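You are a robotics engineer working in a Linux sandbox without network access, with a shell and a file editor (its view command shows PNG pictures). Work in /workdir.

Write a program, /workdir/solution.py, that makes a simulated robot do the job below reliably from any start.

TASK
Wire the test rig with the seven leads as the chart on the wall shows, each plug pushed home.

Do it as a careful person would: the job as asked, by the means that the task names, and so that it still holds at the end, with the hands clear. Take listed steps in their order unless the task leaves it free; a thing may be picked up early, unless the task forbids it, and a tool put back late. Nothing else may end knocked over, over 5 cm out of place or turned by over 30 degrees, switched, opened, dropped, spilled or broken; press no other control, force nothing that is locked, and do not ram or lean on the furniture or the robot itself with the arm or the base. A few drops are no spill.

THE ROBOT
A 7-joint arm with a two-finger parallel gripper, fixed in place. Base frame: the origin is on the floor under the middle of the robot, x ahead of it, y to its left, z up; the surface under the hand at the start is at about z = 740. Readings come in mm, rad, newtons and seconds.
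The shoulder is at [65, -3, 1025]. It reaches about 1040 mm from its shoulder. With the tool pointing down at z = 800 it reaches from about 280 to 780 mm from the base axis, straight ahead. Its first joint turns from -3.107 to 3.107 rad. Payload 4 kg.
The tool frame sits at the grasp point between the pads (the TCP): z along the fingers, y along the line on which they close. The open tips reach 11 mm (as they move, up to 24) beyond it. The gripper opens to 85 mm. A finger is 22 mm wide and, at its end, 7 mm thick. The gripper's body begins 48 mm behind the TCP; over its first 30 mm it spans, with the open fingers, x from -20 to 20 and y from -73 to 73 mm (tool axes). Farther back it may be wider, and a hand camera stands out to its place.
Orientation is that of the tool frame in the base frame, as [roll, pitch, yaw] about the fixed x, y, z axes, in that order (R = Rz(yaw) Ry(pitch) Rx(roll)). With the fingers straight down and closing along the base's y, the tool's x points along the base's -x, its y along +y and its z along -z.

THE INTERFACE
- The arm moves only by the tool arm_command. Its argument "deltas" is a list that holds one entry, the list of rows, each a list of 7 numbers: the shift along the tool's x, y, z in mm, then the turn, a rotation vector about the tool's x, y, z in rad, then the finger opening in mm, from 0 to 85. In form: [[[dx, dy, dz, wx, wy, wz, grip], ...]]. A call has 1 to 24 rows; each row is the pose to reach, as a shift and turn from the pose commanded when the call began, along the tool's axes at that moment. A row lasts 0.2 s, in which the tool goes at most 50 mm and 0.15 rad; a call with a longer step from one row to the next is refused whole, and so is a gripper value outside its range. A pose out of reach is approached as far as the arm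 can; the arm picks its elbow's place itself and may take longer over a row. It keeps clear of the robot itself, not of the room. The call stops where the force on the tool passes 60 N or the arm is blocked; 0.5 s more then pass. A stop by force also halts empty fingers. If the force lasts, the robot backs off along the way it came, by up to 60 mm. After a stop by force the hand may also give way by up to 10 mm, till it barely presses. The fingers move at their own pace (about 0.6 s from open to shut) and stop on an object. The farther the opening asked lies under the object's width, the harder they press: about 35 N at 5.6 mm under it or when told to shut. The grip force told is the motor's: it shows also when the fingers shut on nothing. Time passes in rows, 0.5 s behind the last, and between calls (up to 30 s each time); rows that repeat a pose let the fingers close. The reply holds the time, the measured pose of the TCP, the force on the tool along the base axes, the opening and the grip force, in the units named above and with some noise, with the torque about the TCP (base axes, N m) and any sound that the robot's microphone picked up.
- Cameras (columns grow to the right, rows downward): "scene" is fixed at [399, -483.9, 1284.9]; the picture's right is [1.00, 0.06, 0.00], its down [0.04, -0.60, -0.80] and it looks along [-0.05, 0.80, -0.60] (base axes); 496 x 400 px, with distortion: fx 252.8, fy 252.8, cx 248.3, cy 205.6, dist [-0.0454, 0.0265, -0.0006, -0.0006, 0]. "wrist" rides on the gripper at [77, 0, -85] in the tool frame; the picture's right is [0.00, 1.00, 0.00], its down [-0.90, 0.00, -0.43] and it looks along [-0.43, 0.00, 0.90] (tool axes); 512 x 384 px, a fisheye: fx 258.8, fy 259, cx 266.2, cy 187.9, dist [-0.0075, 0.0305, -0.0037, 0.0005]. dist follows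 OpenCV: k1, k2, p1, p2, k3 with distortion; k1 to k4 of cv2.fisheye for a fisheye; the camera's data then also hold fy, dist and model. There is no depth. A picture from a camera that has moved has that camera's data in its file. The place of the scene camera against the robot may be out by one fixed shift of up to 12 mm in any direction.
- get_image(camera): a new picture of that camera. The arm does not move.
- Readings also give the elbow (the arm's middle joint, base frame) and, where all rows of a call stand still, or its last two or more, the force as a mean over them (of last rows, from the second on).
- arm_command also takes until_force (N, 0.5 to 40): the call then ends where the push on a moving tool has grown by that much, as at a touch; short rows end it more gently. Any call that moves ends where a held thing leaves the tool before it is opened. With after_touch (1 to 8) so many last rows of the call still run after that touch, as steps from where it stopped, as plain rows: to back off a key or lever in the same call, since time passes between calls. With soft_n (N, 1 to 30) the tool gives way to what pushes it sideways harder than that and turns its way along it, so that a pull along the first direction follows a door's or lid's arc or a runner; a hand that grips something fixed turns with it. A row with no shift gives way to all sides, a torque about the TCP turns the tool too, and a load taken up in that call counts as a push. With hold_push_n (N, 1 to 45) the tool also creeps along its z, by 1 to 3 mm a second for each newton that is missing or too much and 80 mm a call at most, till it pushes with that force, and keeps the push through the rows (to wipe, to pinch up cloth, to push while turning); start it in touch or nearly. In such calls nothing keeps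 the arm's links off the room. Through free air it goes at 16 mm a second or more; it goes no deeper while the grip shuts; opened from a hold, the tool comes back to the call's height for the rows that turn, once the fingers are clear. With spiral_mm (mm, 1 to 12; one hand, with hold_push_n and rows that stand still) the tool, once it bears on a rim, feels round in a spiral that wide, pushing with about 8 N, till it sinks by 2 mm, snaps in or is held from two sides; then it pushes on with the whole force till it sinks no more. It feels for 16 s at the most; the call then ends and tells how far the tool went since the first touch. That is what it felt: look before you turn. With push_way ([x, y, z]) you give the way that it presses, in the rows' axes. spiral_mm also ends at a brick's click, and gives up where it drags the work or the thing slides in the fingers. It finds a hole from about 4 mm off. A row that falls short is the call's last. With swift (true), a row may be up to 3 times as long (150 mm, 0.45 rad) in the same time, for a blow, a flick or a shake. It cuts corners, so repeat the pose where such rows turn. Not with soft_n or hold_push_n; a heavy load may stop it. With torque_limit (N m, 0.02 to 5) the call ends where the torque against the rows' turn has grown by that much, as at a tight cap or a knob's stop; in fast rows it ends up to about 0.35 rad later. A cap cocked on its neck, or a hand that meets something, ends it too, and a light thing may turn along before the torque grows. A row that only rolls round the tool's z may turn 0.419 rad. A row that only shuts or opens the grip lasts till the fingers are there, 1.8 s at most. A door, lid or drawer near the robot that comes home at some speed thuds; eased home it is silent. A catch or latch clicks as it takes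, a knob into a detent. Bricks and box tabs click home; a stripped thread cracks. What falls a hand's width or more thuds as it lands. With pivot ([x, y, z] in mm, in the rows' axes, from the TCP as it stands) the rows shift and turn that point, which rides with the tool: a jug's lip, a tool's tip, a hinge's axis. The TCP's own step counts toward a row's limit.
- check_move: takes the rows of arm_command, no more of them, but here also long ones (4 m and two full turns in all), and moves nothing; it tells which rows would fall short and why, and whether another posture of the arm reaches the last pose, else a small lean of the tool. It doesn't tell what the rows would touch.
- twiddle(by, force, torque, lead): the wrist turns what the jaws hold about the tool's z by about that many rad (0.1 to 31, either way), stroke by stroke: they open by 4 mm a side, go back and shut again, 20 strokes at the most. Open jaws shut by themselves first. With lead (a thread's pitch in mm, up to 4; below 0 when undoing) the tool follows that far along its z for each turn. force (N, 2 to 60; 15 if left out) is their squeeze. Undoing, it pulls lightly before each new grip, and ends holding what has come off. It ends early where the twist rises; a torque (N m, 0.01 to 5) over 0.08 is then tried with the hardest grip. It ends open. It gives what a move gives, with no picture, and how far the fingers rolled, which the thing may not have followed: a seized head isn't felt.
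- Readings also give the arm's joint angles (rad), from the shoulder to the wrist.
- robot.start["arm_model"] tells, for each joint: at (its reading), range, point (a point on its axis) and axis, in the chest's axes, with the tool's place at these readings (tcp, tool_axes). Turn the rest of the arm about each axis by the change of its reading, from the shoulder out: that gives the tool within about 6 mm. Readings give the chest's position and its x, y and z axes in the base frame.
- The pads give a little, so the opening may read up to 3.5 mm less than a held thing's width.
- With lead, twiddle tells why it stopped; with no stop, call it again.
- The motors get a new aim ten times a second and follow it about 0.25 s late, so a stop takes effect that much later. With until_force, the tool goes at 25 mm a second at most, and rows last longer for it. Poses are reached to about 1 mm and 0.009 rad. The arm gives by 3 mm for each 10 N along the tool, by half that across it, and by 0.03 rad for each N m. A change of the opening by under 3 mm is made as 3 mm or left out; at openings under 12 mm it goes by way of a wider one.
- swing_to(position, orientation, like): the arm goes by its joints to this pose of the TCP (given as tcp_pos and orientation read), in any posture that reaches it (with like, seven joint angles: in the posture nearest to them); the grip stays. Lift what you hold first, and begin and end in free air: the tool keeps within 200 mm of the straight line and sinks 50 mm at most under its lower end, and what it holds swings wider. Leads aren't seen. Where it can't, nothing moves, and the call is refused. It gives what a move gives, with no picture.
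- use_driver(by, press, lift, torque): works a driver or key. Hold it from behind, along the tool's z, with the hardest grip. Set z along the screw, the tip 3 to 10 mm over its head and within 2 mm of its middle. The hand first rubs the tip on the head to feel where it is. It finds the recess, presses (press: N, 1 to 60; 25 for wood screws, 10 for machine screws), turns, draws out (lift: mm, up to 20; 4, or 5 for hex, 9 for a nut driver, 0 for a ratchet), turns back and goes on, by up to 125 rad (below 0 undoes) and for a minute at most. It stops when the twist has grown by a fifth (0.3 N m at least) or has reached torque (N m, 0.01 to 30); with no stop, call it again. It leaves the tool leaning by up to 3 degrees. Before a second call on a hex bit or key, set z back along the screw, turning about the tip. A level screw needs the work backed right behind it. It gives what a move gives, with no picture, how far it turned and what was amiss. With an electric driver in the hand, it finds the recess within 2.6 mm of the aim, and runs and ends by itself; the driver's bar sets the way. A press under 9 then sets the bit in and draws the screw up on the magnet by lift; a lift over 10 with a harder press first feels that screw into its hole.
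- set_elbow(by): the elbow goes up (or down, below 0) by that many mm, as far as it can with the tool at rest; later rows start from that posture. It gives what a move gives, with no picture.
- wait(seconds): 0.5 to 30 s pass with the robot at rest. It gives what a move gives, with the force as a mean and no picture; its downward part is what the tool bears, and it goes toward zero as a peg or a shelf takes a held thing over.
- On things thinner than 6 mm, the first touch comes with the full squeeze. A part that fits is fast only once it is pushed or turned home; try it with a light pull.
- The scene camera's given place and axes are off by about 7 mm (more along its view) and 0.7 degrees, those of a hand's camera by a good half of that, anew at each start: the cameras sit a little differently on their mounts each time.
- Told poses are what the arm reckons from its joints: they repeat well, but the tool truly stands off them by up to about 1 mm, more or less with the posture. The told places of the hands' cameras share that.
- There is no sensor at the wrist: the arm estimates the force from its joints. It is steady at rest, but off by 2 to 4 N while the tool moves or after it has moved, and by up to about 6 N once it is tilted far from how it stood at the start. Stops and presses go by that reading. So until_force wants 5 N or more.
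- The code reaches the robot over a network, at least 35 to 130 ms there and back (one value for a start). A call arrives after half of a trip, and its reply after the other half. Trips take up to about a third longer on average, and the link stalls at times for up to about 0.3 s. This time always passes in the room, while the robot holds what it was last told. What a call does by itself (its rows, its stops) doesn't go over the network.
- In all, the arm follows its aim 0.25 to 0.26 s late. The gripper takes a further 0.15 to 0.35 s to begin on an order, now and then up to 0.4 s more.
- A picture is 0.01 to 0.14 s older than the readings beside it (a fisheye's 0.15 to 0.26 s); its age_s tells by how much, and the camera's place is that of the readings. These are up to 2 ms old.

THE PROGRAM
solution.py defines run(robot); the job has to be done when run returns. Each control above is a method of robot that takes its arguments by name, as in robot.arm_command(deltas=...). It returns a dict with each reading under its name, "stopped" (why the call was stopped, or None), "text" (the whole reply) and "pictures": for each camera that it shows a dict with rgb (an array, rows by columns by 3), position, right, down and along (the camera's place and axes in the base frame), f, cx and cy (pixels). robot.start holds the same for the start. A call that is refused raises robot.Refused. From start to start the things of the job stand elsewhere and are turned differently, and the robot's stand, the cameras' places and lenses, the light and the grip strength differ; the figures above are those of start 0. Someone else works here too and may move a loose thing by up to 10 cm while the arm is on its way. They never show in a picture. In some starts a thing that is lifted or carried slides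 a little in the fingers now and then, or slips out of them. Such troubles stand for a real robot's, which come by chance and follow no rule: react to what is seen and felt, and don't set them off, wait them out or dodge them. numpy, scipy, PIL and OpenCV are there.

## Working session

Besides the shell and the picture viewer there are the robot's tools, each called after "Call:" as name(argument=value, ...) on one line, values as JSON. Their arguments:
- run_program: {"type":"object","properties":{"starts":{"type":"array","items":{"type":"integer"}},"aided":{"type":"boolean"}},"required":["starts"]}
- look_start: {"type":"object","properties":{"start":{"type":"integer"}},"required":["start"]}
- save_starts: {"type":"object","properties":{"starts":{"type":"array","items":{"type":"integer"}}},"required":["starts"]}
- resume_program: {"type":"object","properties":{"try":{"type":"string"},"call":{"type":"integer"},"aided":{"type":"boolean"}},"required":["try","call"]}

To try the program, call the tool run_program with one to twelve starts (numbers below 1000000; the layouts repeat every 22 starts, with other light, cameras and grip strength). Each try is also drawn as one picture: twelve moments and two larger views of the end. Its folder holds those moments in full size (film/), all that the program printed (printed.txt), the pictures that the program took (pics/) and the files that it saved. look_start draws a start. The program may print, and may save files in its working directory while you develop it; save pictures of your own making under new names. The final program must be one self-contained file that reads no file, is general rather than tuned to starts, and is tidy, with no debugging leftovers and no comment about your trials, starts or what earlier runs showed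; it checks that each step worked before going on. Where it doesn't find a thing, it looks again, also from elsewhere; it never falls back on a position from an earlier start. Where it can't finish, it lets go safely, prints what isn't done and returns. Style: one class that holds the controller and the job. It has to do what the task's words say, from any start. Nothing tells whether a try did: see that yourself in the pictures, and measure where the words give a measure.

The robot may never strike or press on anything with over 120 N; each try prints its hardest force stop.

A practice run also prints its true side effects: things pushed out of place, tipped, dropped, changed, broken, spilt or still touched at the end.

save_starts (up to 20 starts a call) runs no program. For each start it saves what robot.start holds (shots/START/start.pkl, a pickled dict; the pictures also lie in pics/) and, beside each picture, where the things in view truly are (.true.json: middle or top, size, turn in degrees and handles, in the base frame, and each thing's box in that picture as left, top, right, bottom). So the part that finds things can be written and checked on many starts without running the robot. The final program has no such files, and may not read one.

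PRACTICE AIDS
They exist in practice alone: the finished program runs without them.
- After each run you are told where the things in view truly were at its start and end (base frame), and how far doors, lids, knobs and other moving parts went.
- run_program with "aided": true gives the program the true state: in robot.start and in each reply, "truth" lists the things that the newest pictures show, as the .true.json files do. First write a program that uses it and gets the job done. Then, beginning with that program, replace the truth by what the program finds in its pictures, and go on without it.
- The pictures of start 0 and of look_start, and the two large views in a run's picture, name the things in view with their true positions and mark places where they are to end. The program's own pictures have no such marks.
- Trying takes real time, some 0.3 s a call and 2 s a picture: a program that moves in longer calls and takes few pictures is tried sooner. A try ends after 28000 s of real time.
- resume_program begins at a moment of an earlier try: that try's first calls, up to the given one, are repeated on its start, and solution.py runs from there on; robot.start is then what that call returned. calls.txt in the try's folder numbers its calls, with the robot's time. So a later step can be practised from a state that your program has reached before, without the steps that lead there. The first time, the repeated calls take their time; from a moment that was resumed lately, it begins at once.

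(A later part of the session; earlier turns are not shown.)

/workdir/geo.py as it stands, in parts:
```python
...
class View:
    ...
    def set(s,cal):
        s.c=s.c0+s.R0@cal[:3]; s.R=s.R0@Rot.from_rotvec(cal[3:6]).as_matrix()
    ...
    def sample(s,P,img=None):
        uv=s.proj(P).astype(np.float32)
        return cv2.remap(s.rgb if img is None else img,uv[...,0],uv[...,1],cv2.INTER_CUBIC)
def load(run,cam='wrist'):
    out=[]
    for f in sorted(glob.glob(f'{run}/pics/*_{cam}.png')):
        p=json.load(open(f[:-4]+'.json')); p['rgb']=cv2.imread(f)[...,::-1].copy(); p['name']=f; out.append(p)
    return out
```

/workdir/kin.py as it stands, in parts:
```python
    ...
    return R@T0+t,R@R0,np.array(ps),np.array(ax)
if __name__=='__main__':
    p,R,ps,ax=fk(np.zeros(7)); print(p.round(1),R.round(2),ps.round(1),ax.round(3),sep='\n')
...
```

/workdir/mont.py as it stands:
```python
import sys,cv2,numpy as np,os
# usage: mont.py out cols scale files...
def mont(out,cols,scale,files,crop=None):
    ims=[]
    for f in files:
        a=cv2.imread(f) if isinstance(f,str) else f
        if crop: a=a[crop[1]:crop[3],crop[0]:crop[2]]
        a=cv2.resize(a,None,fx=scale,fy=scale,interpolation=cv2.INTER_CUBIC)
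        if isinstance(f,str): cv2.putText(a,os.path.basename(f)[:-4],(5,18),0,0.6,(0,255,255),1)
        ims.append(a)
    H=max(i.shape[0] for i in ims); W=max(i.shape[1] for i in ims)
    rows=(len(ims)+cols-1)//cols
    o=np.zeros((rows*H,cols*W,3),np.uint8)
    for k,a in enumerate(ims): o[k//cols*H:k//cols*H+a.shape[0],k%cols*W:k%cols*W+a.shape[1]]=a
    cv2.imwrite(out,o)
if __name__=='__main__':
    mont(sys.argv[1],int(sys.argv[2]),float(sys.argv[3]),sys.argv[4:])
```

```bash
cd /workdir; sed -E 's/ q \[[^]]*\]//' runs/007_start2/printed.txt | cut -c1-230; P=runs/007_start2/pics; python3 mont.py v/a.png 5 0.8 $(ls $P/*wrist.png | tail -n +2)
```

```text
swing t 8.4 [449.8, 0.4, 1000.4] [-3.14, 0.004, 0.001] F [-0.2, -0.3, 0.2] T [-0.02, -0.08, 0.02] w 85.3 0.0 None []
go t 9.8 [450.2, 0.0, 849.3] [-3.14, 0.005, 0.001] F [-0.4, -0.3, 0.6] T [-0.08, -0.05, 0.04] w 85.3 0.1 None []
===== 0
go t 12.4 [467.9, 306.3, 817.6] [3.138, -0.438, 0.037] F [-1.5, 0.0, 0.4] T [-0.19, -0.24, 0.05] w 26.7 0.0 None ['mean force: [-1.59, 0.2, 0.78]']
go t 13.9 [467.5, 305.6, 767.2] [3.138, -0.438, 0.037] F [-1.5, 0.8, 2.0] T [-0.12, -0.16, 0.11] w 26.7 0.0 None ['mean force: [-1.33, 0.76, 1.51]']
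go t 15.8 [467.5, 305.6, 767.2] [3.138, -0.438, 0.037] F [-1.8, 0.7, 1.9] T [-0.12, -0.21, 0.1] w 12.7 39.2 None ['mean force: [-1.72, 0.83, 1.97]']
go t 17.4 [467.9, 305.9, 812.5] [3.138, -0.438, 0.037] F [-0.6, 0.1, -0.1] T [-0.04, -0.11, 0.07] w 12.7 38.8 None ['mean force: [-0.83, 0.13, 0.43]']
home [558.43561672 300.52819881 800.23271289]
go t 19.1 [524.7, 299.9, 808.1] [3.14, -0.435, 0.002] F [-1.3, 0.2, 1.5] T [0.01, -0.14, 0.0] w 12.7 38.6 None ['mean force: [-1.33, 0.15, 1.23]']
go t 20.6 [545.4, 300.0, 800.6] [-3.141, -0.435, 0.002] F [-1.3, 0.1, 2.1] T [-0.04, 0.0, 0.11] w 12.7 38.7 None ['mean force: [-1.3, 0.1, 1.6]']
go t 22.3 [549.9, 299.9, 799.7] [-3.141, -0.433, 0.004] F [-2.3, -0.3, 0.4] T [0.08, -0.13, 0.17] w 12.7 39.0 None ['mean force: [-2.17, -0.48, 0.45]']
go t 23.5 [551.1, 300.6, 800.2] [3.14, -0.431, 0.004] F [-4.5, -1.1, 0.9] T [0.04, -0.14, 0.13] w 12.7 38.6 None ['mean force: [-4.54, -1.22, 1.19]']
go t 24.7 [551.4, 301.0, 800.3] [3.14, -0.429, 0.004] F [-6.7, -0.9, 2.0] T [-0.04, -0.08, 0.08] w 12.7 38.8 None ['mean force: [-6.6, -0.82, 2.03]']
go t 25.9 [552.1, 301.4, 800.5] [3.14, -0.426, 0.005] F [-9.5, -0.1, 2.6] T [-0.11, -0.02, 0.05] w 12.7 38.8 None ['mean force: [-9.48, -0.14, 2.59]']
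go t 27.1 [553.9, 301.7, 801.1] [3.14, -0.428, 0.005] F [-10.5, 0.7, 3.0] T [-0.25, -0.15, -0.04] w 12.7 38.5 None ['mean force: [-10.72, 0.6, 3.15]']
go t 28.3 [554.3, 301.8, 801.2] [3.138, -0.424, 0.005] F [-12.4, 0.4, 3.6] T [-0.19, -0.12, -0.04] w 12.7 38.2 None ['mean force: [-12.43, 0.35, 3.61]']
go t 29.5 [554.8, 301.7, 801.0] [3.138, -0.423, 0.005] F [-14.8, -0.4, 4.0] T [-0.12, -0.13, -0.02] w 12.7 39.0 None ['mean force: [-14.86, -0.35, 3.88]']
go t 30.7 [555.4, 301.7, 801.0] [3.138, -0.421, 0.005] F [-17.2, -0.8, 4.8] T [-0.12, -0.08, -0.03] w 12.7 38.6 None ['mean force: [-17.14, -0.83, 4.76]']
go t 31.9 [557.8, 301.5, 801.1] [3.138, -0.421, 0.007] F [-16.4, -0.4, 4.7] T [-0.08, 0.07, 0.03] w 12.7 38.8 None ['mean force: [-16.78, -0.9, 4.83]']
go t 33.2 [557.6, 301.4, 800.8] [-3.14, -0.431, 0.003] F [-3.7, 1.8, -0.4] T [-0.11, -0.03, 0.06] w 12.7 38.7 None ['mean force: [-3.69, 1.92, -0.55]', 'heard: snap']
go t 35.0 [558.4, 300.8, 800.5] [3.142, -0.431, 0.003] F [-2.0, 0.3, 0.9] T [-0.12, -0.13, 0.05] w 24.8 0.0 None ['mean force: [-2.34, 0.56, 0.69]']
go t 36.5 [537.0, 300.2, 846.1] [-3.14, -0.431, 0.003] F [-1.2, 0.7, 1.0] T [-0.16, -0.17, 0.08] w 24.8 0.1 None ['mean force: [-1.3, 0.19, 1.21]']
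go t 38.1 [468.0, 300.5, 860.7] [3.14, -0.607, -0.003] F [-2.0, 0.4, 0.2] T [-0.04, -0.25, -0.03] w 24.8 0.0 None ['mean force: [-2.03, 0.29, 1.22]']
===== 6
go t 41.0 [464.2, -51.5, 817.7] [3.138, -0.434, -0.279] F [-1.7, -0.7, 1.2] T [0.07, -0.16, 0.12] w 31.6 0.0 None ['mean force: [-1.55, -0.38, 0.71]']
go t 42.5 [464.6, -51.4, 767.9] [3.138, -0.434, -0.279] F [-2.1, 0.9, 1.1] T [-0.08, -0.3, 0.06] w 31.6 0.1 None ['mean force: [-1.82, 0.66, 0.74]']
go t 44.4 [464.7, -51.3, 768.2] [3.138, -0.434, -0.279] F [-2.0, 0.9, 1.4] T [-0.07, -0.32, 0.08] w 18.1 39.3 None ['mean force: [-2.11, 0.82, 1.17]']
go t 45.9 [464.7, -51.6, 812.9] [3.138, -0.434, -0.279] F [-2.0, 0.6, -0.2] T [-0.06, -0.21, -0.01] w 18.1 38.8 None ['mean force: [-1.92, 0.5, 0.61]']
home [558.74544919 -53.50362736 802.00669479]
go t 47.6 [525.4, -53.7, 810.4] [-3.138, -0.44, 0.0] F [-2.2, 0.3, 0.5] T [-0.05, -0.2, 0.08] w 18.1 38.6 None ['mean force: [-1.93, 0.22, 0.76]']
go t 49.1 [546.0, -53.1, 802.5] [-3.138, -0.44, -0.002] F [-1.7, 0.5, 0.3] T [-0.14, -0.23, 0.1] w 18.1 38.9 None ['mean force: [-1.52, 0.41, 0.62]']
go t 50.8 [550.8, -53.8, 802.2] [-3.138, -0.438, 0.0] F [-3.3, 1.6, 1.0] T [-0.19, -0.17, 0.02] w 18.1 38.7 None ['mean force: [-3.06, 1.49, 0.87]']
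go t 52.0 [551.7, -53.7, 802.1] [-3.14, -0.438, -0.002] F [-4.3, 1.0, 2.4] T [-0.15, 0.0, 0.05] w 18.1 39.0 None ['mean force: [-4.22, 0.93, 2.25]']
go t 53.2 [552.6, -53.7, 802.2] [-3.14, -0.436, 0.0] F [-7.6, 0.9, 2.8] T [-0.04, -0.11, 0.16] w 18.1 39.0 None ['mean force: [-7.5, 0.97, 2.85]']
go t 54.4 [553.2, -53.5, 802.1] [-3.14, -0.434, -0.001] F [-9.5, 0.7, 3.9] T [0.03, -0.01, 0.16] w 18.1 38.7 None ['mean force: [-9.45, 0.77, 3.91]']
go t 55.6 [554.4, -53.5, 802.2] [-3.14, -0.434, -0.001] F [-11.5, 0.9, 4.7] T [-0.03, -0.01, 0.13] w 18.1 38.7 None ['mean force: [-11.41, 0.92, 4.58]']
go t 56.8 [554.5, -53.5, 802.3] [-3.14, -0.433, 0.0] F [-12.5, 1.2, 4.1] T [-0.06, 0.05, 0.12] w 18.1 39.1 None ['mean force: [-12.49, 1.2, 4.16]']
go t 58.0 [555.9, -53.5, 802.4] [-3.138, -0.429, 0.0] F [-14.3, 1.6, 4.7] T [-0.07, -0.03, 0.13] w 18.1 38.5 None ['mean force: [-14.39, 1.6, 4.97]']
go t 59.2 [558.9, -53.5, 802.1] [-3.138, -0.429, -0.002] F [-11.2, 1.0, 4.2] T [-0.11, 0.04, 0.1] w 18.1 38.9 None ['mean force: [-12.66, 0.95, 4.94]', 'heard: snap']
go t 60.4 [559.5, -53.3, 802.3] [-3.139, -0.429, -0.002] F [-14.9, 1.1, 5.2] T [-0.13, 0.02, 0.07] w 18.1 38.6 None ['mean force: [-14.96, 0.99, 5.05]']
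go t 61.7 [559.3, -53.3, 802.0] [-3.138, -0.438, 0.0] F [1.0, 1.3, -2.3] T [-0.14, -0.08, 0.02] w 18.1 38.3 None ['mean force: [0.57, 1.1, -2.18]']
go t 64.0 [559.3, -53.3, 802.0] [-3.138, -0.438, -0.002] F [-1.6, 0.6, 1.3] T [-0.15, -0.12, 0.0] w 29.7 0.1 None ['mean force: [-1.63, 0.72, 1.19]']
go t 65.8 [536.7, -53.3, 847.9] [-3.138, -0.438, -0.002] F [-1.5, -0.6, 1.9] T [0.1, -0.2, 0.1] w 29.7 0.1 None ['mean force: [-1.8, -0.42, 1.94]']
go t 68.6 [468.3, -53.5, 862.2] [3.14, -0.613, -0.002] F [-1.2, 0.1, 2.3] T [0.07, -0.07, 0.09] w 29.7 0.1 None ['mean force: [-1.49, 0.25, 2.15]']
===== 1
go t 72.7 [411.2, 166.8, 817.9] [3.138, -0.44, -0.347] F [-2.3, -0.2, 0.3] T [-0.03, -0.37, 0.24] w 29.7 0.1 None ['mean force: [-2.26, 0.11, 0.61]']
go t 74.2 [411.4, 166.5, 768.4] [3.138, -0.44, -0.347] F [-1.9, -0.7, 1.0] T [0.18, -0.14, 0.18] w 29.7 0.0 None ['mean force: [-1.7, -0.29, 0.62]']
go t 76.1 [411.3, 166.6, 768.5] [3.14, -0.44, -0.347] F [-2.0, -0.4, 0.7] T [0.12, -0.18, 0.18] w 15.9 38.4 None ['mean force: [-1.96, -0.5, 0.85]']
go t 77.6 [410.3, 166.3, 813.7] [-3.141, -0.437, -0.347] F [-2.0, -0.2, 0.9] T [0.11, -0.19, 0.22] w 15.9 38.9 None ['mean force: [-2.13, -0.09, 1.25]']
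home [558.47958538 252.0118375  801.18670931]
go t 79.9 [521.1, 251.4, 809.4] [3.14, -0.44, -0.002] F [-1.3, 0.3, 0.4] T [-0.14, -0.2, 0.01] w 15.9 38.7 None ['mean force: [-1.06, 0.31, 0.55]']
go t 81.4 [541.9, 252.0, 801.8] [3.14, -0.44, -0.002] F [-2.1, -0.8, 1.3] T [0.0, -0.21, 0.17] w 15.9 38.7 None ['mean force: [-1.98, -0.36, 1.1]']
go t 83.1 [547.1, 251.6, 801.7] [3.14, -0.44, -0.002] F [-2.1, 0.8, 0.9] T [-0.16, -0.18, 0.01] w 15.9 38.6 None ['mean force: [-2.02, 0.6, 1.05]']
go t 84.3 [548.8, 252.3, 801.4] [-3.142, -0.433, 0.002] F [-2.8, 0.9, -0.6] T [0.03, 0.05, 0.13] w 15.9 38.8 None ['mean force: [-2.39, 0.4, 0.44]']
go t 85.5 [550.0, 252.6, 801.5] [-3.142, -0.435, 0.002] F [-4.3, 1.2, -0.7] T [0.07, -0.04, 0.17] w 15.9 38.7 None ['mean force: [-4.3, 1.1, -0.77]']
go t 87.1 [553.5, 252.4, 801.5] [-3.141, -0.431, 0.0] F [-7.9, 0.1, 2.1] T [-0.03, -0.06, 0.19] w 15.9 38.7 None ['mean force: [-8.06, 0.22, 2.13]']
go t 88.3 [554.0, 252.4, 801.6] [-3.141, -0.43, 0.0] F [-9.9, 0.5, 2.2] T [-0.13, -0.15, 0.14] w 15.9 38.7 None ['mean force: [-9.68, 0.47, 2.16]']
go t 89.5 [554.8, 252.4, 801.8] [3.141, -0.428, 0.002] F [-11.0, 0.5, 2.7] T [-0.13, -0.04, 0.15] w 15.9 38.7 None ['mean force: [-11.0, 0.44, 2.65]']
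go t 90.7 [557.1, 252.4, 801.5] [3.141, -0.428, 0.0] F [-11.3, 1.1, 2.9] T [-0.22, -0.04, 0.1] w 15.9 38.6 None ['mean force: [-11.63, 1.13, 2.93]']
go t 91.9 [559.5, 252.5, 801.7] [3.141, -0.428, 0.0] F [-10.8, 1.1, 3.1] T [-0.22, -0.01, 0.11] w 15.9 38.4 None ['mean force: [-11.47, 1.06, 2.91]', 'heard: snap']
go t 93.1 [560.0, 252.5, 801.8] [3.14, -0.424, 0.002] F [-13.3, 0.4, 2.6] T [-0.11, -0.01, 0.16] w 15.9 38.6 None ['mean force: [-13.18, 0.43, 2.49]']
go t 94.4 [559.7, 252.5, 801.5] [-3.14, -0.436, 0.0] F [1.6, 2.1, -3.8] T [0.01, 0.0, 0.24] w 15.9 39.1 None ['mean force: [1.4, 2.24, -3.79]']
go t 96.6 [559.7, 252.6, 801.5] [-3.141, -0.436, 0.0] F [-1.6, -1.0, 1.0] T [0.03, -0.1, 0.11] w 28.1 0.0 None ['mean force: [-1.91, -0.51, 0.83]']
go t 98.1 [536.4, 251.8, 847.6] [-3.141, -0.436, -0.002] F [-1.6, -1.1, 0.7] T [0.26, -0.2, 0.15] w 27.5 0.0 None ['mean force: [-1.97, -0.99, 1.19]']
go t 99.6 [467.6, 252.1, 861.9] [-3.138, -0.609, 0.0] F [-1.3, 0.3, 1.4] T [-0.01, -0.01, 0.06] w 27.5 0.1 None ['mean force: [-1.91, 0.39, 1.46]']
===== 7
go t 102.9 [491.6, -152.6, 818.1] [-3.14, -0.436, -0.433] F [-1.6, -0.5, 1.5] T [0.02, -0.05, 0.13] w 34.8 0.1 None ['mean force: [-1.5, -0.54, 1.14]']
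go t 104.4 [491.4, -153.1, 768.1] [-3.14, -0.435, -0.433] F [-1.3, 0.3, 1.4] T [0.01, -0.12, 0.19] w 34.8 0.0 None ['mean force: [-1.19, 0.26, 0.96]']
go t 106.3 [491.5, -153.1, 768.4] [-3.139, -0.436, -0.433] F [-1.4, 0.3, 1.8] T [-0.02, -0.12, 0.18] w 20.8 38.5 None ['mean force: [-1.33, 0.27, 1.59]']
go t 107.8 [491.9, -153.1, 813.2] [-3.139, -0.436, -0.433] F [-2.3, 0.5, -0.2] T [-0.12, -0.25, -0.01] w 20.8 38.9 None ['mean force: [-2.35, 0.25, 0.33]']
home [ 557.8468603  -103.32911047  802.13041363]
go t 109.7 [523.7, -103.4, 811.2] [3.138, -0.438, -0.003] F [-1.2, -0.3, 0.8] T [0.07, -0.16, 0.16] w 21.3 38.6 None ['mean force: [-1.34, -0.03, 0.93]']
go t 111.2 [544.4, -102.8, 802.8] [3.138, -0.438, -0.003] F [-1.3, 0.2, 0.7] T [-0.08, -0.08, 0.15] w 21.3 38.7 None ['mean force: [-0.95, 0.22, 0.65]']
go t 112.9 [549.4, -103.1, 802.4] [3.138, -0.436, -0.003] F [-2.4, 0.1, 0.7] T [-0.22, -0.18, 0.1] w 21.3 38.7 None ['mean force: [-2.32, 0.01, 0.82]']
go t 114.1 [549.8, -103.1, 802.6] [3.138, -0.431, -0.004] F [-5.2, 0.5, 0.2] T [-0.17, -0.11, 0.13] w 21.3 39.4 None ['mean force: [-5.12, 0.52, 0.14]']
go t 115.3 [550.1, -102.8, 802.5] [3.14, -0.429, -0.002] F [-8.1, 0.8, 0.7] T [-0.08, -0.1, 0.14] w 21.3 38.4 None ['mean force: [-8.07, 0.87, 0.8]']
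go t 116.5 [552.0, -102.0, 802.8] [3.14, -0.429, -0.002] F [-7.5, 1.8, 1.6] T [-0.13, 0.01, 0.04] w 20.8 38.9 None ['mean force: [-7.48, 1.79, 1.53]']
go t 117.7 [552.2, -102.0, 802.8] [-3.139, -0.427, -0.004] F [-10.1, 1.1, 2.4] T [-0.18, 0.01, -0.01] w 20.8 38.4 None ['mean force: [-9.84, 1.2, 2.56]']
go t 118.9 [553.5, -102.0, 802.8] [-3.14, -0.426, -0.002] F [-11.6, 2.2, 3.1] T [-0.23, -0.02, 0.02] w 20.8 38.5 None ['mean force: [-11.42, 2.1, 3.02]']
go t 120.1 [553.8, -102.0, 802.8] [-3.14, -0.424, -0.002] F [-13.3, 2.1, 3.6] T [-0.22, -0.02, 0.05] w 20.8 38.6 None ['mean force: [-13.06, 1.96, 3.64]']
go t 121.3 [554.5, -102.0, 802.7] [-3.14, -0.422, -0.002] F [-15.6, 1.8, 4.5] T [-0.16, 0.02, 0.1] w 20.8 39.0 None ['mean force: [-15.48, 1.84, 4.48]']
go t 122.5 [558.7, -102.1, 802.7] [-3.14, -0.424, -0.002] F [-13.8, 1.8, 2.9] T [-0.16, -0.21, 0.06] w 20.8 38.6 None ['mean force: [-13.47, 1.77, 2.67]', 'heard: snap']
go t 123.8 [558.4, -102.2, 802.3] [-3.138, -0.436, 0.002] F [-0.1, 2.0, -1.8] T [-0.16, -0.18, 0.1] w 20.8 38.3 None ['mean force: [-0.36, 1.92, -2.17]']
go t 126.0 [558.4, -102.2, 802.4] [-3.138, -0.436, 0.002] F [-1.9, 0.1, 1.6] T [-0.17, -0.26, 0.06] w 32.7 0.0 None ['mean force: [-2.12, 0.24, 1.45]']
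go t 127.5 [535.1, -103.3, 848.4] [-3.138, -0.436, 0.002] F [-1.3, 0.2, 0.3] T [0.04, -0.32, 0.06] w 32.7 0.0 None ['mean force: [-1.39, 0.24, 0.71]']
go t 129.1 [466.7, -103.1, 863.2] [3.141, -0.611, 0.002] F [-2.0, 0.5, -0.4] T [0.04, -0.33, -0.04] w 32.7 0.0 None ['mean force: [-2.17, 0.4, 0.48]']
```

View /workdir/v/a.png

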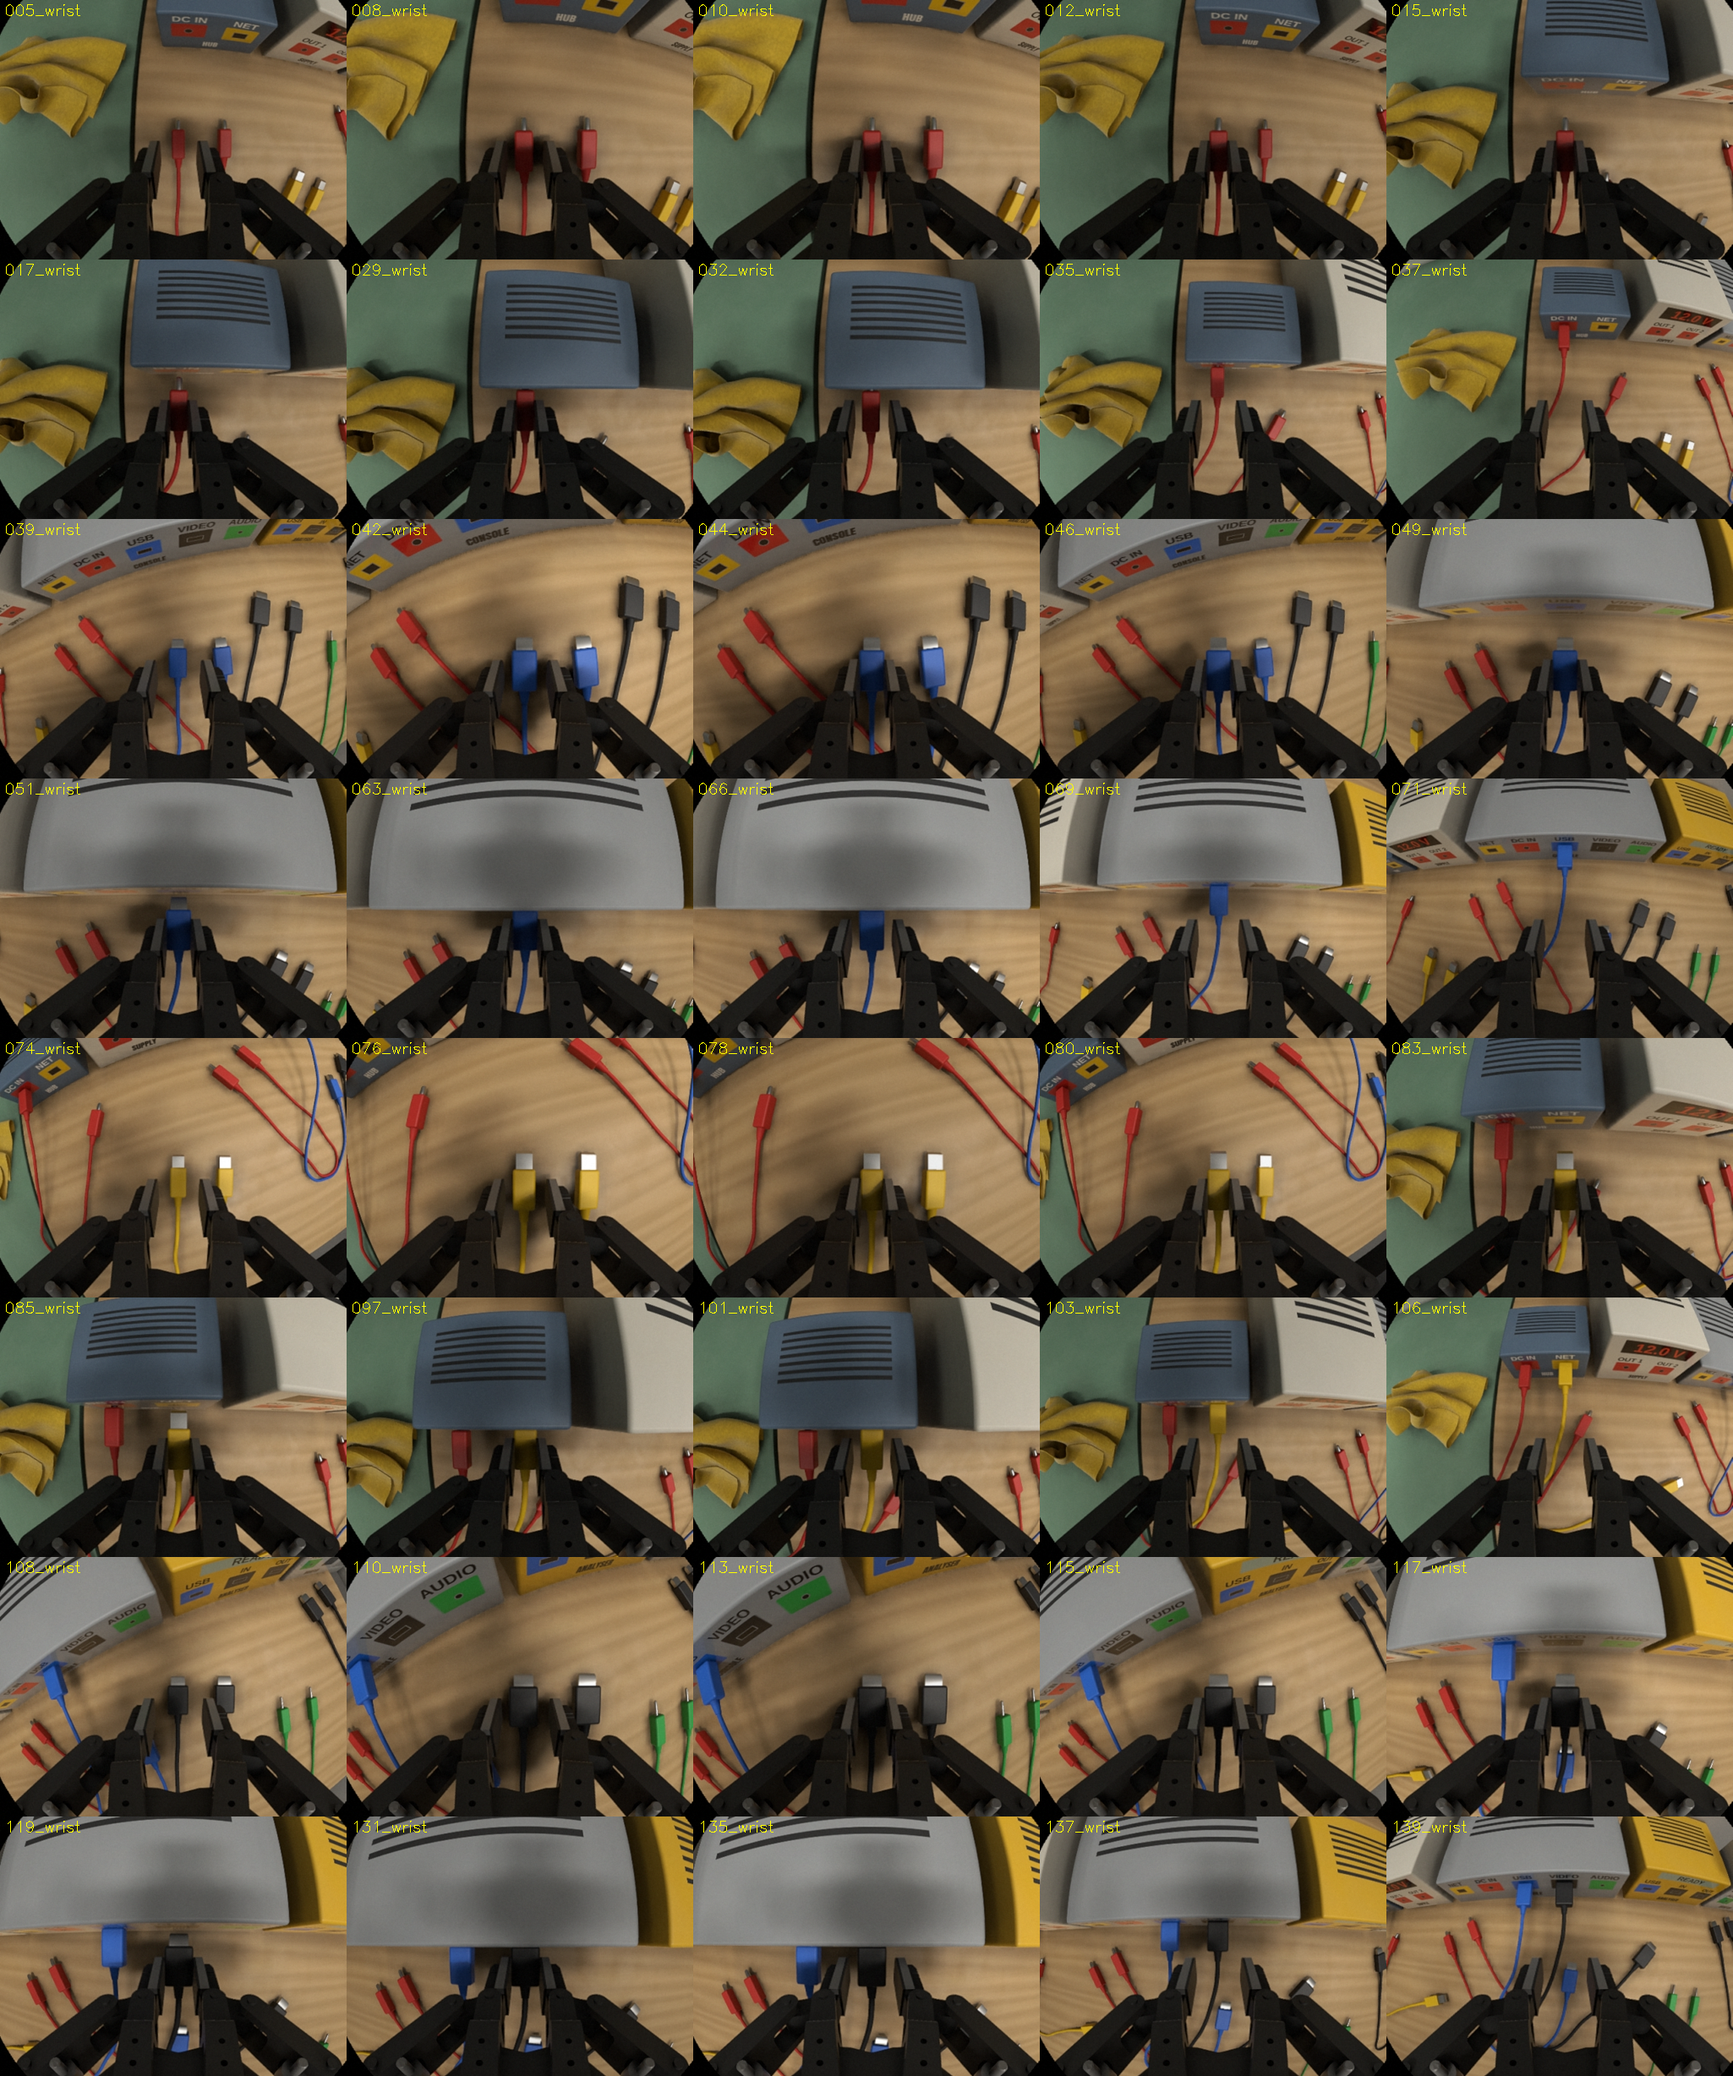

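```bash
cd /workdir; cat > t5.py <<'EOF'
from geo import *
import collections
D=collections.defaultdict(list)
for s in range(28):
    st=pickle.load(open(f'shots/{s}/start.pkl','rb')); v=View(st['pictures']['wrist'])
    t=json.load(open(f'shots/{s}/pics/000_wrist.true.json'))['things']
    im=v.rgb.astype(float)+4
    lg=np.log(im); a=lg[...,0]-lg[...,1]; b=lg[...,1]-lg[...,2]
    w=(a>0.08)&(a<0.45)&(b>0.15)&(b<0.65)&(im[...,1]>70)
    wood=np.median(im[w],0)
    o=f'{s:2d} wood {wood.astype(int)} a {np.log(wood[0]/wood[1]):.2f} b {np.log(wood[1]/wood[2]):.2f} sd {a[w].std():.3f} {b[w].std():.3f} |'
    seen=set()
    for x in t:
        if 'plug' in x['name'] and 'box' in x:
            l,tp,r,bt=x['box']; u,vv=(l+r)//2,(tp+bt)//2
            if vv>225 and not 190<u<340 or vv>330: continue
            c=np.median(im[vv-1:vv+2,u-1:u+2].reshape(-1,3),0); q=np.log(c/wood)
            n=x['name'].split()[0]
            if n not in seen: o+=f' {n[:3]} {q[0]-q[1]:.2f} {q[1]-q[2]:.2f} {q.max():.2f} |'; seen.add(n)
    print(o)
EOF
python3 t5.py
```

```text
 0 wood [161 138 104] a 0.15 b 0.28 sd 0.034 0.054 | red 0.98 -0.18 -0.06 | yel 0.03 1.29 0.08 | blu -0.77 -0.90 0.74 | bla -0.17 -0.32 -0.57 |
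 1 wood [213 167 120] a 0.24 b 0.33 sd 0.040 0.066 | red 0.97 -0.18 -0.07 | yel -0.06 0.81 0.26 | blu -0.67 -0.79 0.67 | bla -0.14 -0.25 -0.57 |
 2 wood [154 127  90] a 0.19 b 0.34 sd 0.033 0.055 | red 0.96 -0.17 0.03 | yel 0.02 1.01 0.29 | blu -0.66 -0.89 0.64 | bla -0.18 -0.31 -0.49 |
 3 wood [171 150 109] a 0.13 b 0.32 sd 0.033 0.042 | red nan nan nan | yel 0.03 1.11 0.23 | blu -0.79 -0.94 0.68 | bla -0.19 -0.32 -0.70 |
 4 wood [157 126  87] a 0.22 b 0.37 sd 0.034 0.058 | red nan nan nan | yel nan nan nan | blu -0.72 -0.92 0.70 | bla -0.22 -0.27 -0.64 |
 5 wood [201 166 117] a 0.19 b 0.35 sd 0.038 0.054 | red 1.02 -0.19 0.02 | yel -0.03 1.20 0.29 | blu -0.70 -0.89 0.68 | bla -0.11 -0.30 -0.74 |
 6 wood [169 137  96] a 0.21 b 0.36 sd 0.027 0.045 | red nan nan nan | yel 0.02 1.10 0.25 | blu -0.82 -0.96 0.71 | bla -0.17 -0.36 -0.63 |
 7 wood [198 159 114] a 0.22 b 0.33 sd 0.028 0.054 | red 0.96 -0.17 0.06 | yel 0.04 0.95 0.16 | blu -0.74 -0.91 0.63 | bla -0.15 -0.33 -0.66 |
 8 wood [156 129  94] a 0.19 b 0.32 sd 0.029 0.051 | red 1.01 0.14 -0.21 | yel 0.01 1.15 0.25 | blu -0.84 -0.94 0.72 | bla -0.19 -0.32 -0.61 |
 9 wood [220 180 129] a 0.20 b 0.33 sd 0.033 0.059 | red 0.89 -0.19 0.00 | yel 0.04 1.22 0.11 | blu -0.65 -0.87 0.56 | bla -0.16 -0.30 -0.63 |
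10 wood [183 156 114] a 0.16 b 0.31 sd 0.035 0.051 | red 0.99 -0.20 -0.06 | yel 0.03 1.30 0.21 | blu -0.73 -0.91 0.70 | bla -0.19 -0.31 -0.58 |
11 wood [195 159 114] a 0.20 b 0.33 sd 0.035 0.054 | red 0.98 -0.18 0.04 | yel -0.00 1.19 0.26 | blu -0.77 -0.92 0.69 | bla -0.16 -0.32 -0.58 |
12 wood [196 160 116] a 0.20 b 0.32 sd 0.032 0.052 | red 1.03 -0.17 -0.02 | yel 0.02 1.29 0.14 | blu -0.70 -0.88 0.53 | bla -0.16 -0.26 -0.88 |
13 wood [231 193 148] a 0.18 b 0.27 sd 0.044 0.064 | red 0.99 -0.15 -0.11 | yel 0.02 1.17 0.06 | blu -0.71 -0.83 0.55 | bla -0.15 -0.28 -0.71 |
14 wood [203 164 120] a 0.21 b 0.31 sd 0.028 0.058 | red -0.16 -0.23 -1.26 | yel -0.02 0.98 0.20 | blu -0.77 -0.87 0.62 | bla -0.16 -0.31 -0.73 |
15 wood [188 157 119] a 0.18 b 0.28 sd 0.029 0.057 | red 0.91 -0.21 0.03 | yel 0.02 1.26 0.24 | blu -0.73 -0.91 0.47 | bla -0.18 -0.33 -0.70 |
16 wood [216 187 144] a 0.14 b 0.26 sd 0.039 0.056 | red 0.94 -0.16 0.01 | yel -0.05 0.94 0.23 | blu -0.71 -0.76 0.58 | bla -0.18 -0.32 -0.42 |
17 wood [151 121  88] a 0.22 b 0.32 sd 0.034 0.057 | red 0.93 -0.16 0.03 | yel 0.02 1.12 0.19 | blu -0.69 -0.89 0.63 | bla -0.16 -0.29 -0.37 |
18 wood [199 168 125] a 0.17 b 0.30 sd 0.034 0.059 | red 0.94 -0.16 -0.01 | yel 0.01 1.10 0.17 | blu -0.65 -0.85 0.52 | bla -0.17 -0.27 -0.51 |
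19 wood [221 186 138] a 0.17 b 0.30 sd 0.033 0.056 | red 0.91 -0.20 -0.01 | yel 0.02 1.16 0.12 | blu -0.74 -0.89 0.61 | bla -0.17 -0.32 -0.44 |
20 wood [179 145 100] a 0.21 b 0.37 sd 0.036 0.058 | red 0.91 -0.17 -0.06 | yel 0.02 1.16 0.14 | blu -0.78 -0.97 0.47 | bla -0.18 -0.30 -0.54 |
21 wood [145 117  88] a 0.21 b 0.28 sd 0.027 0.049 | red -0.16 -0.23 0.44 | yel 0.05 1.25 0.16 | blu -0.89 -0.94 0.68 | bla -0.17 -0.33 -0.61 |
22 wood [169 128  89] a 0.28 b 0.36 sd 0.033 0.057 | red 0.99 -0.16 -0.10 | yel 0.02 1.30 0.26 | blu -0.78 -0.96 0.56 | bla -0.18 -0.34 -0.85 |
23 wood [179 150 110] a 0.18 b 0.31 sd 0.027 0.046 | red nan nan nan | yel 0.01 1.09 0.18 | blu -0.81 -0.91 0.66 | bla -0.21 -0.31 -0.64 |
24 wood [244 204 151] a 0.18 b 0.30 sd 0.037 0.056 | red 1.03 0.02 -0.28 | yel -0.01 0.86 -0.03 | blu -0.69 -0.73 0.54 | bla -0.17 -0.30 -0.62 |
25 wood [159 145 108] a 0.09 b 0.29 sd 0.045 0.051 | red nan nan nan | yel 0.00 1.15 0.23 | blu -0.81 -0.96 0.73 | bla -0.25 -0.37 -0.62 |
26 wood [175 151 111] a 0.15 b 0.31 sd 0.034 0.048 | red 0.99 -0.17 -0.02 | yel 0.03 1.24 0.27 | blu -0.74 -0.91 0.73 |
27 wood [173 143 108] a 0.19 b 0.28 sd 0.026 0.049 | red 1.13 -0.10 -0.25 | yel 0.02 1.20 0.27 | blu -0.79 -0.92 0.73 | bla -0.19 -0.30 -0.67 |
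numpy/_core/fromnumeric.py:3860: RuntimeWarning: Mean of empty slice.
  return _methods._mean(a, axis=axis, dtype=dtype,
numpy/_core/_methods.py:136: RuntimeWarning: invalid value encountered in divide
  ret = um.true_divide(
```

```bash
cd /workdir; cat > t6.py <<'EOF'
from geo import *
import time
OFF=np.cumsum([0,49,78,53,80,47,48,49,48,63,48,50,67,52.]); OFF=OFF.mean()-OFF
KIND='ryrryrbkgbkkgk'
def classes(rgb):
    lg=np.log(cv2.GaussianBlur(rgb.astype(np.float32),(0,0),0.8)+8); a=lg[...,0]-lg[...,1]; b=lg[...,1]-lg[...,2]
    r=lambda x:np.clip(x/0.2,0,1)
    return np.stack([r(a-0.32),r(b-0.45)*r(a+0.15),r(-b-0.08)*r(-a+0.05),r(-a-0.08)*r(b-0.1)],-1)
def coarse(views):
    st=5.; g=np.arange(-1000,1000,st); x,y=np.meshgrid(g,g,indexing='ij')
    P=np.stack([x,y,x*0+780],-1)
    M=0
    for v in views:
        m=v.sample(P,classes(v.rgb)); m[((P-v.c)@v.R)[...,2]<100]=0
        M=M+np.clip(m,0,1)/len(views)
    M=cv2.GaussianBlur(M,(0,0),1.2)
    best=[]
    for yaw in np.radians(np.arange(-180,180,1.5)):
        f=np.array([np.cos(yaw),np.sin(yaw)]); l=np.array([-f[1],f[0]])
        u,w=np.meshgrid(np.arange(400,850,st),np.arange(-850,850,st),indexing='ij')
        q=((u[...,None]*f+w[...,None]*l+1000)/st).astype(np.float32)
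        m=cv2.remap(M,q[...,1],q[...,0],cv2.INTER_LINEAR)
        m=np.clip(m-np.maximum(np.roll(m,5,1),np.roll(m,-5,1)),0,None)
        m=np.sqrt(m+0.02)-np.sqrt(0.02)
        sc=sum(np.roll(m[...,'rybg'.index(k)],-int(round(o/st)),1) for k,o in zip(KIND,OFF) if k!='k')
        i,j=np.unravel_index(sc.argmax(),sc.shape); best.append((sc[i,j],np.degrees(yaw),u[i,j],w[i,j]))
    best=np.array(best); b=best[best[:,0].argmax()]
    return b,best[abs(best[:,1]-b[1])>8,0].max()
if __name__=='__main__':
  ims=[]
  for s in range(28):
    st=pickle.load(open(f'shots/{s}/start.pkl','rb')); V=[View(st['pictures'][c]) for c in ('wrist','scene')]
    t=time.time(); b,sec=coarse(V); print(s,b.round(2),round(sec,2),'wrist only',*[np.round(x,2) for x in coarse(V[:1])],round(time.time()-t,1))
    yaw=np.radians(b[1]); f=np.array([np.cos(yaw),np.sin(yaw),0]); l=np.array([-f[1],f[0],0])
    w,z=np.meshgrid(np.arange(450,-450,-1.),np.arange(820,740,-1.)); P=b[2]*f+(b[3]+w)[...,None]*l+z[...,None]*np.array([0,0,1])
    im=np.hstack([v.sample(P)[...,::-1] for v in V]).copy()
    for o in OFF: im[-15:,int(450-o)]=255; im[-15:,900+int(450-o)]=255
    cv2.putText(im,str(s),(5,25),0,0.8,(0,255,255),2); ims.append(im)
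  cv2.imwrite('v/a.png',np.vstack(ims[:22]))
EOF
python3 t6.py
```

```text
0 [   5.48   45.    690.   -130.  ] 2.09 wrist only [   6.67   45.    685.   -120.  ] 2.3 0.8
1 [   2.87   43.5   685.   -110.  ] 1.7 wrist only [   4.39   43.5   685.   -110.  ] 2.17 0.8
2 [  3.56   0.   580.   -75.  ] 1.71 wrist only [  5.39   0.   580.   -75.  ] 2.06 0.8
3 [   3.31   45.    675.   -125.  ] 1.53 wrist only [   5.01   45.    675.   -125.  ] 2.37 0.8
4 [  4.07   1.5  585.    15.  ] 2.01 wrist only [  3.04   0.   590.    40.  ] 2.27 0.8
5 [  4.61  45.   690.   -20.  ] 1.72 wrist only [  5.12  45.   685.   -15.  ] 2.56 0.8
6 [   2.86   45.    635.   -180.  ] 1.66 wrist only [   4.32   45.    635.   -180.  ] 2.41 0.8
7 [  4.56   0.   580.   -75.  ] 1.99 wrist only [  5.96   0.   580.   -75.  ] 2.69 0.8
8 [  4.74   0.   585.   -25.  ] 1.94 wrist only [  4.85   0.   580.   -35.  ] 1.92 0.8
9 [  5.73   0.   635.   -20.  ] 2.11 wrist only [  6.1   0.  630.  -20. ] 2.46 0.8
10 [  4.53  45.   675.   -70.  ] 2.17 wrist only [  4.73  46.5  685.   -85.  ] 2.21 0.8
11 [  4.45  45.   675.   -10.  ] 2.11 wrist only [  3.96  46.5  685.   -30.  ] 2.26 0.8
12 [  4.42  42.   645.    -5.  ] 2.4 wrist only [  6.2  45.  685.  -25. ] 2.48 0.7
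13 [   3.03    0.    590.   -110.  ] 1.95 wrist only [   6.22    0.    585.   -120.  ] 3.14 0.8
14 [  3.28  46.5  630.   -90.  ] 1.48 wrist only [  5.   46.5 630.  -90. ] 2.3 0.9
15 [   5.07    0.    585.   -130.  ] 2.1 wrist only [   5.9    0.   590.  -130. ] 2.49 0.8
16 [  3.93  45.   680.   -70.  ] 1.62 wrist only [  5.95  45.   680.   -80.  ] 2.15 0.8
17 [  4.75   0.   580.   -70.  ] 1.89 wrist only [  4.68   0.   585.   -70.  ] 2.82 0.8
18 [   5.64   43.5   630.   -145.  ] 2.88 wrist only [   5.23   45.    635.   -170.  ] 2.66 0.8
19 [  4.44  45.   685.   -70.  ] 1.59 wrist only [  6.75  45.   685.   -70.  ] 2.25 0.8
20 [   3.23    0.    635.   -180.  ] 1.93 wrist only [   5.29    0.    635.   -180.  ] 2.52 0.8
21 [  2.62  45.   630.    25.  ] 1.39 wrist only [  3.95  46.5  630.    10.  ] 2.04 0.9
22 [   3.61   45.    685.   -120.  ] 1.8 wrist only [   5.47   45.    685.   -120.  ] 2.55 0.8
23 [   2.75   45.    685.   -130.  ] 1.71 wrist only [   4.15   45.    685.   -130.  ] 2.26 0.9
24 [  3.62   0.   580.   -75.  ] 1.58 wrist only [  5.41   0.   580.   -75.  ] 1.87 0.9
25 [   4.91   45.    680.   -120.  ] 2.03 wrist only [   5.03   45.    680.   -125.  ] 2.31 0.9
26 [  3.44   0.   585.    20.  ] 1.85 wrist only [  5.53   0.   585.    20.  ] 2.42 0.8
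27 [  3.38  45.   685.   -20.  ] 1.35 wrist only [  5.15  45.   685.   -20.  ] 2.24 0.9
```

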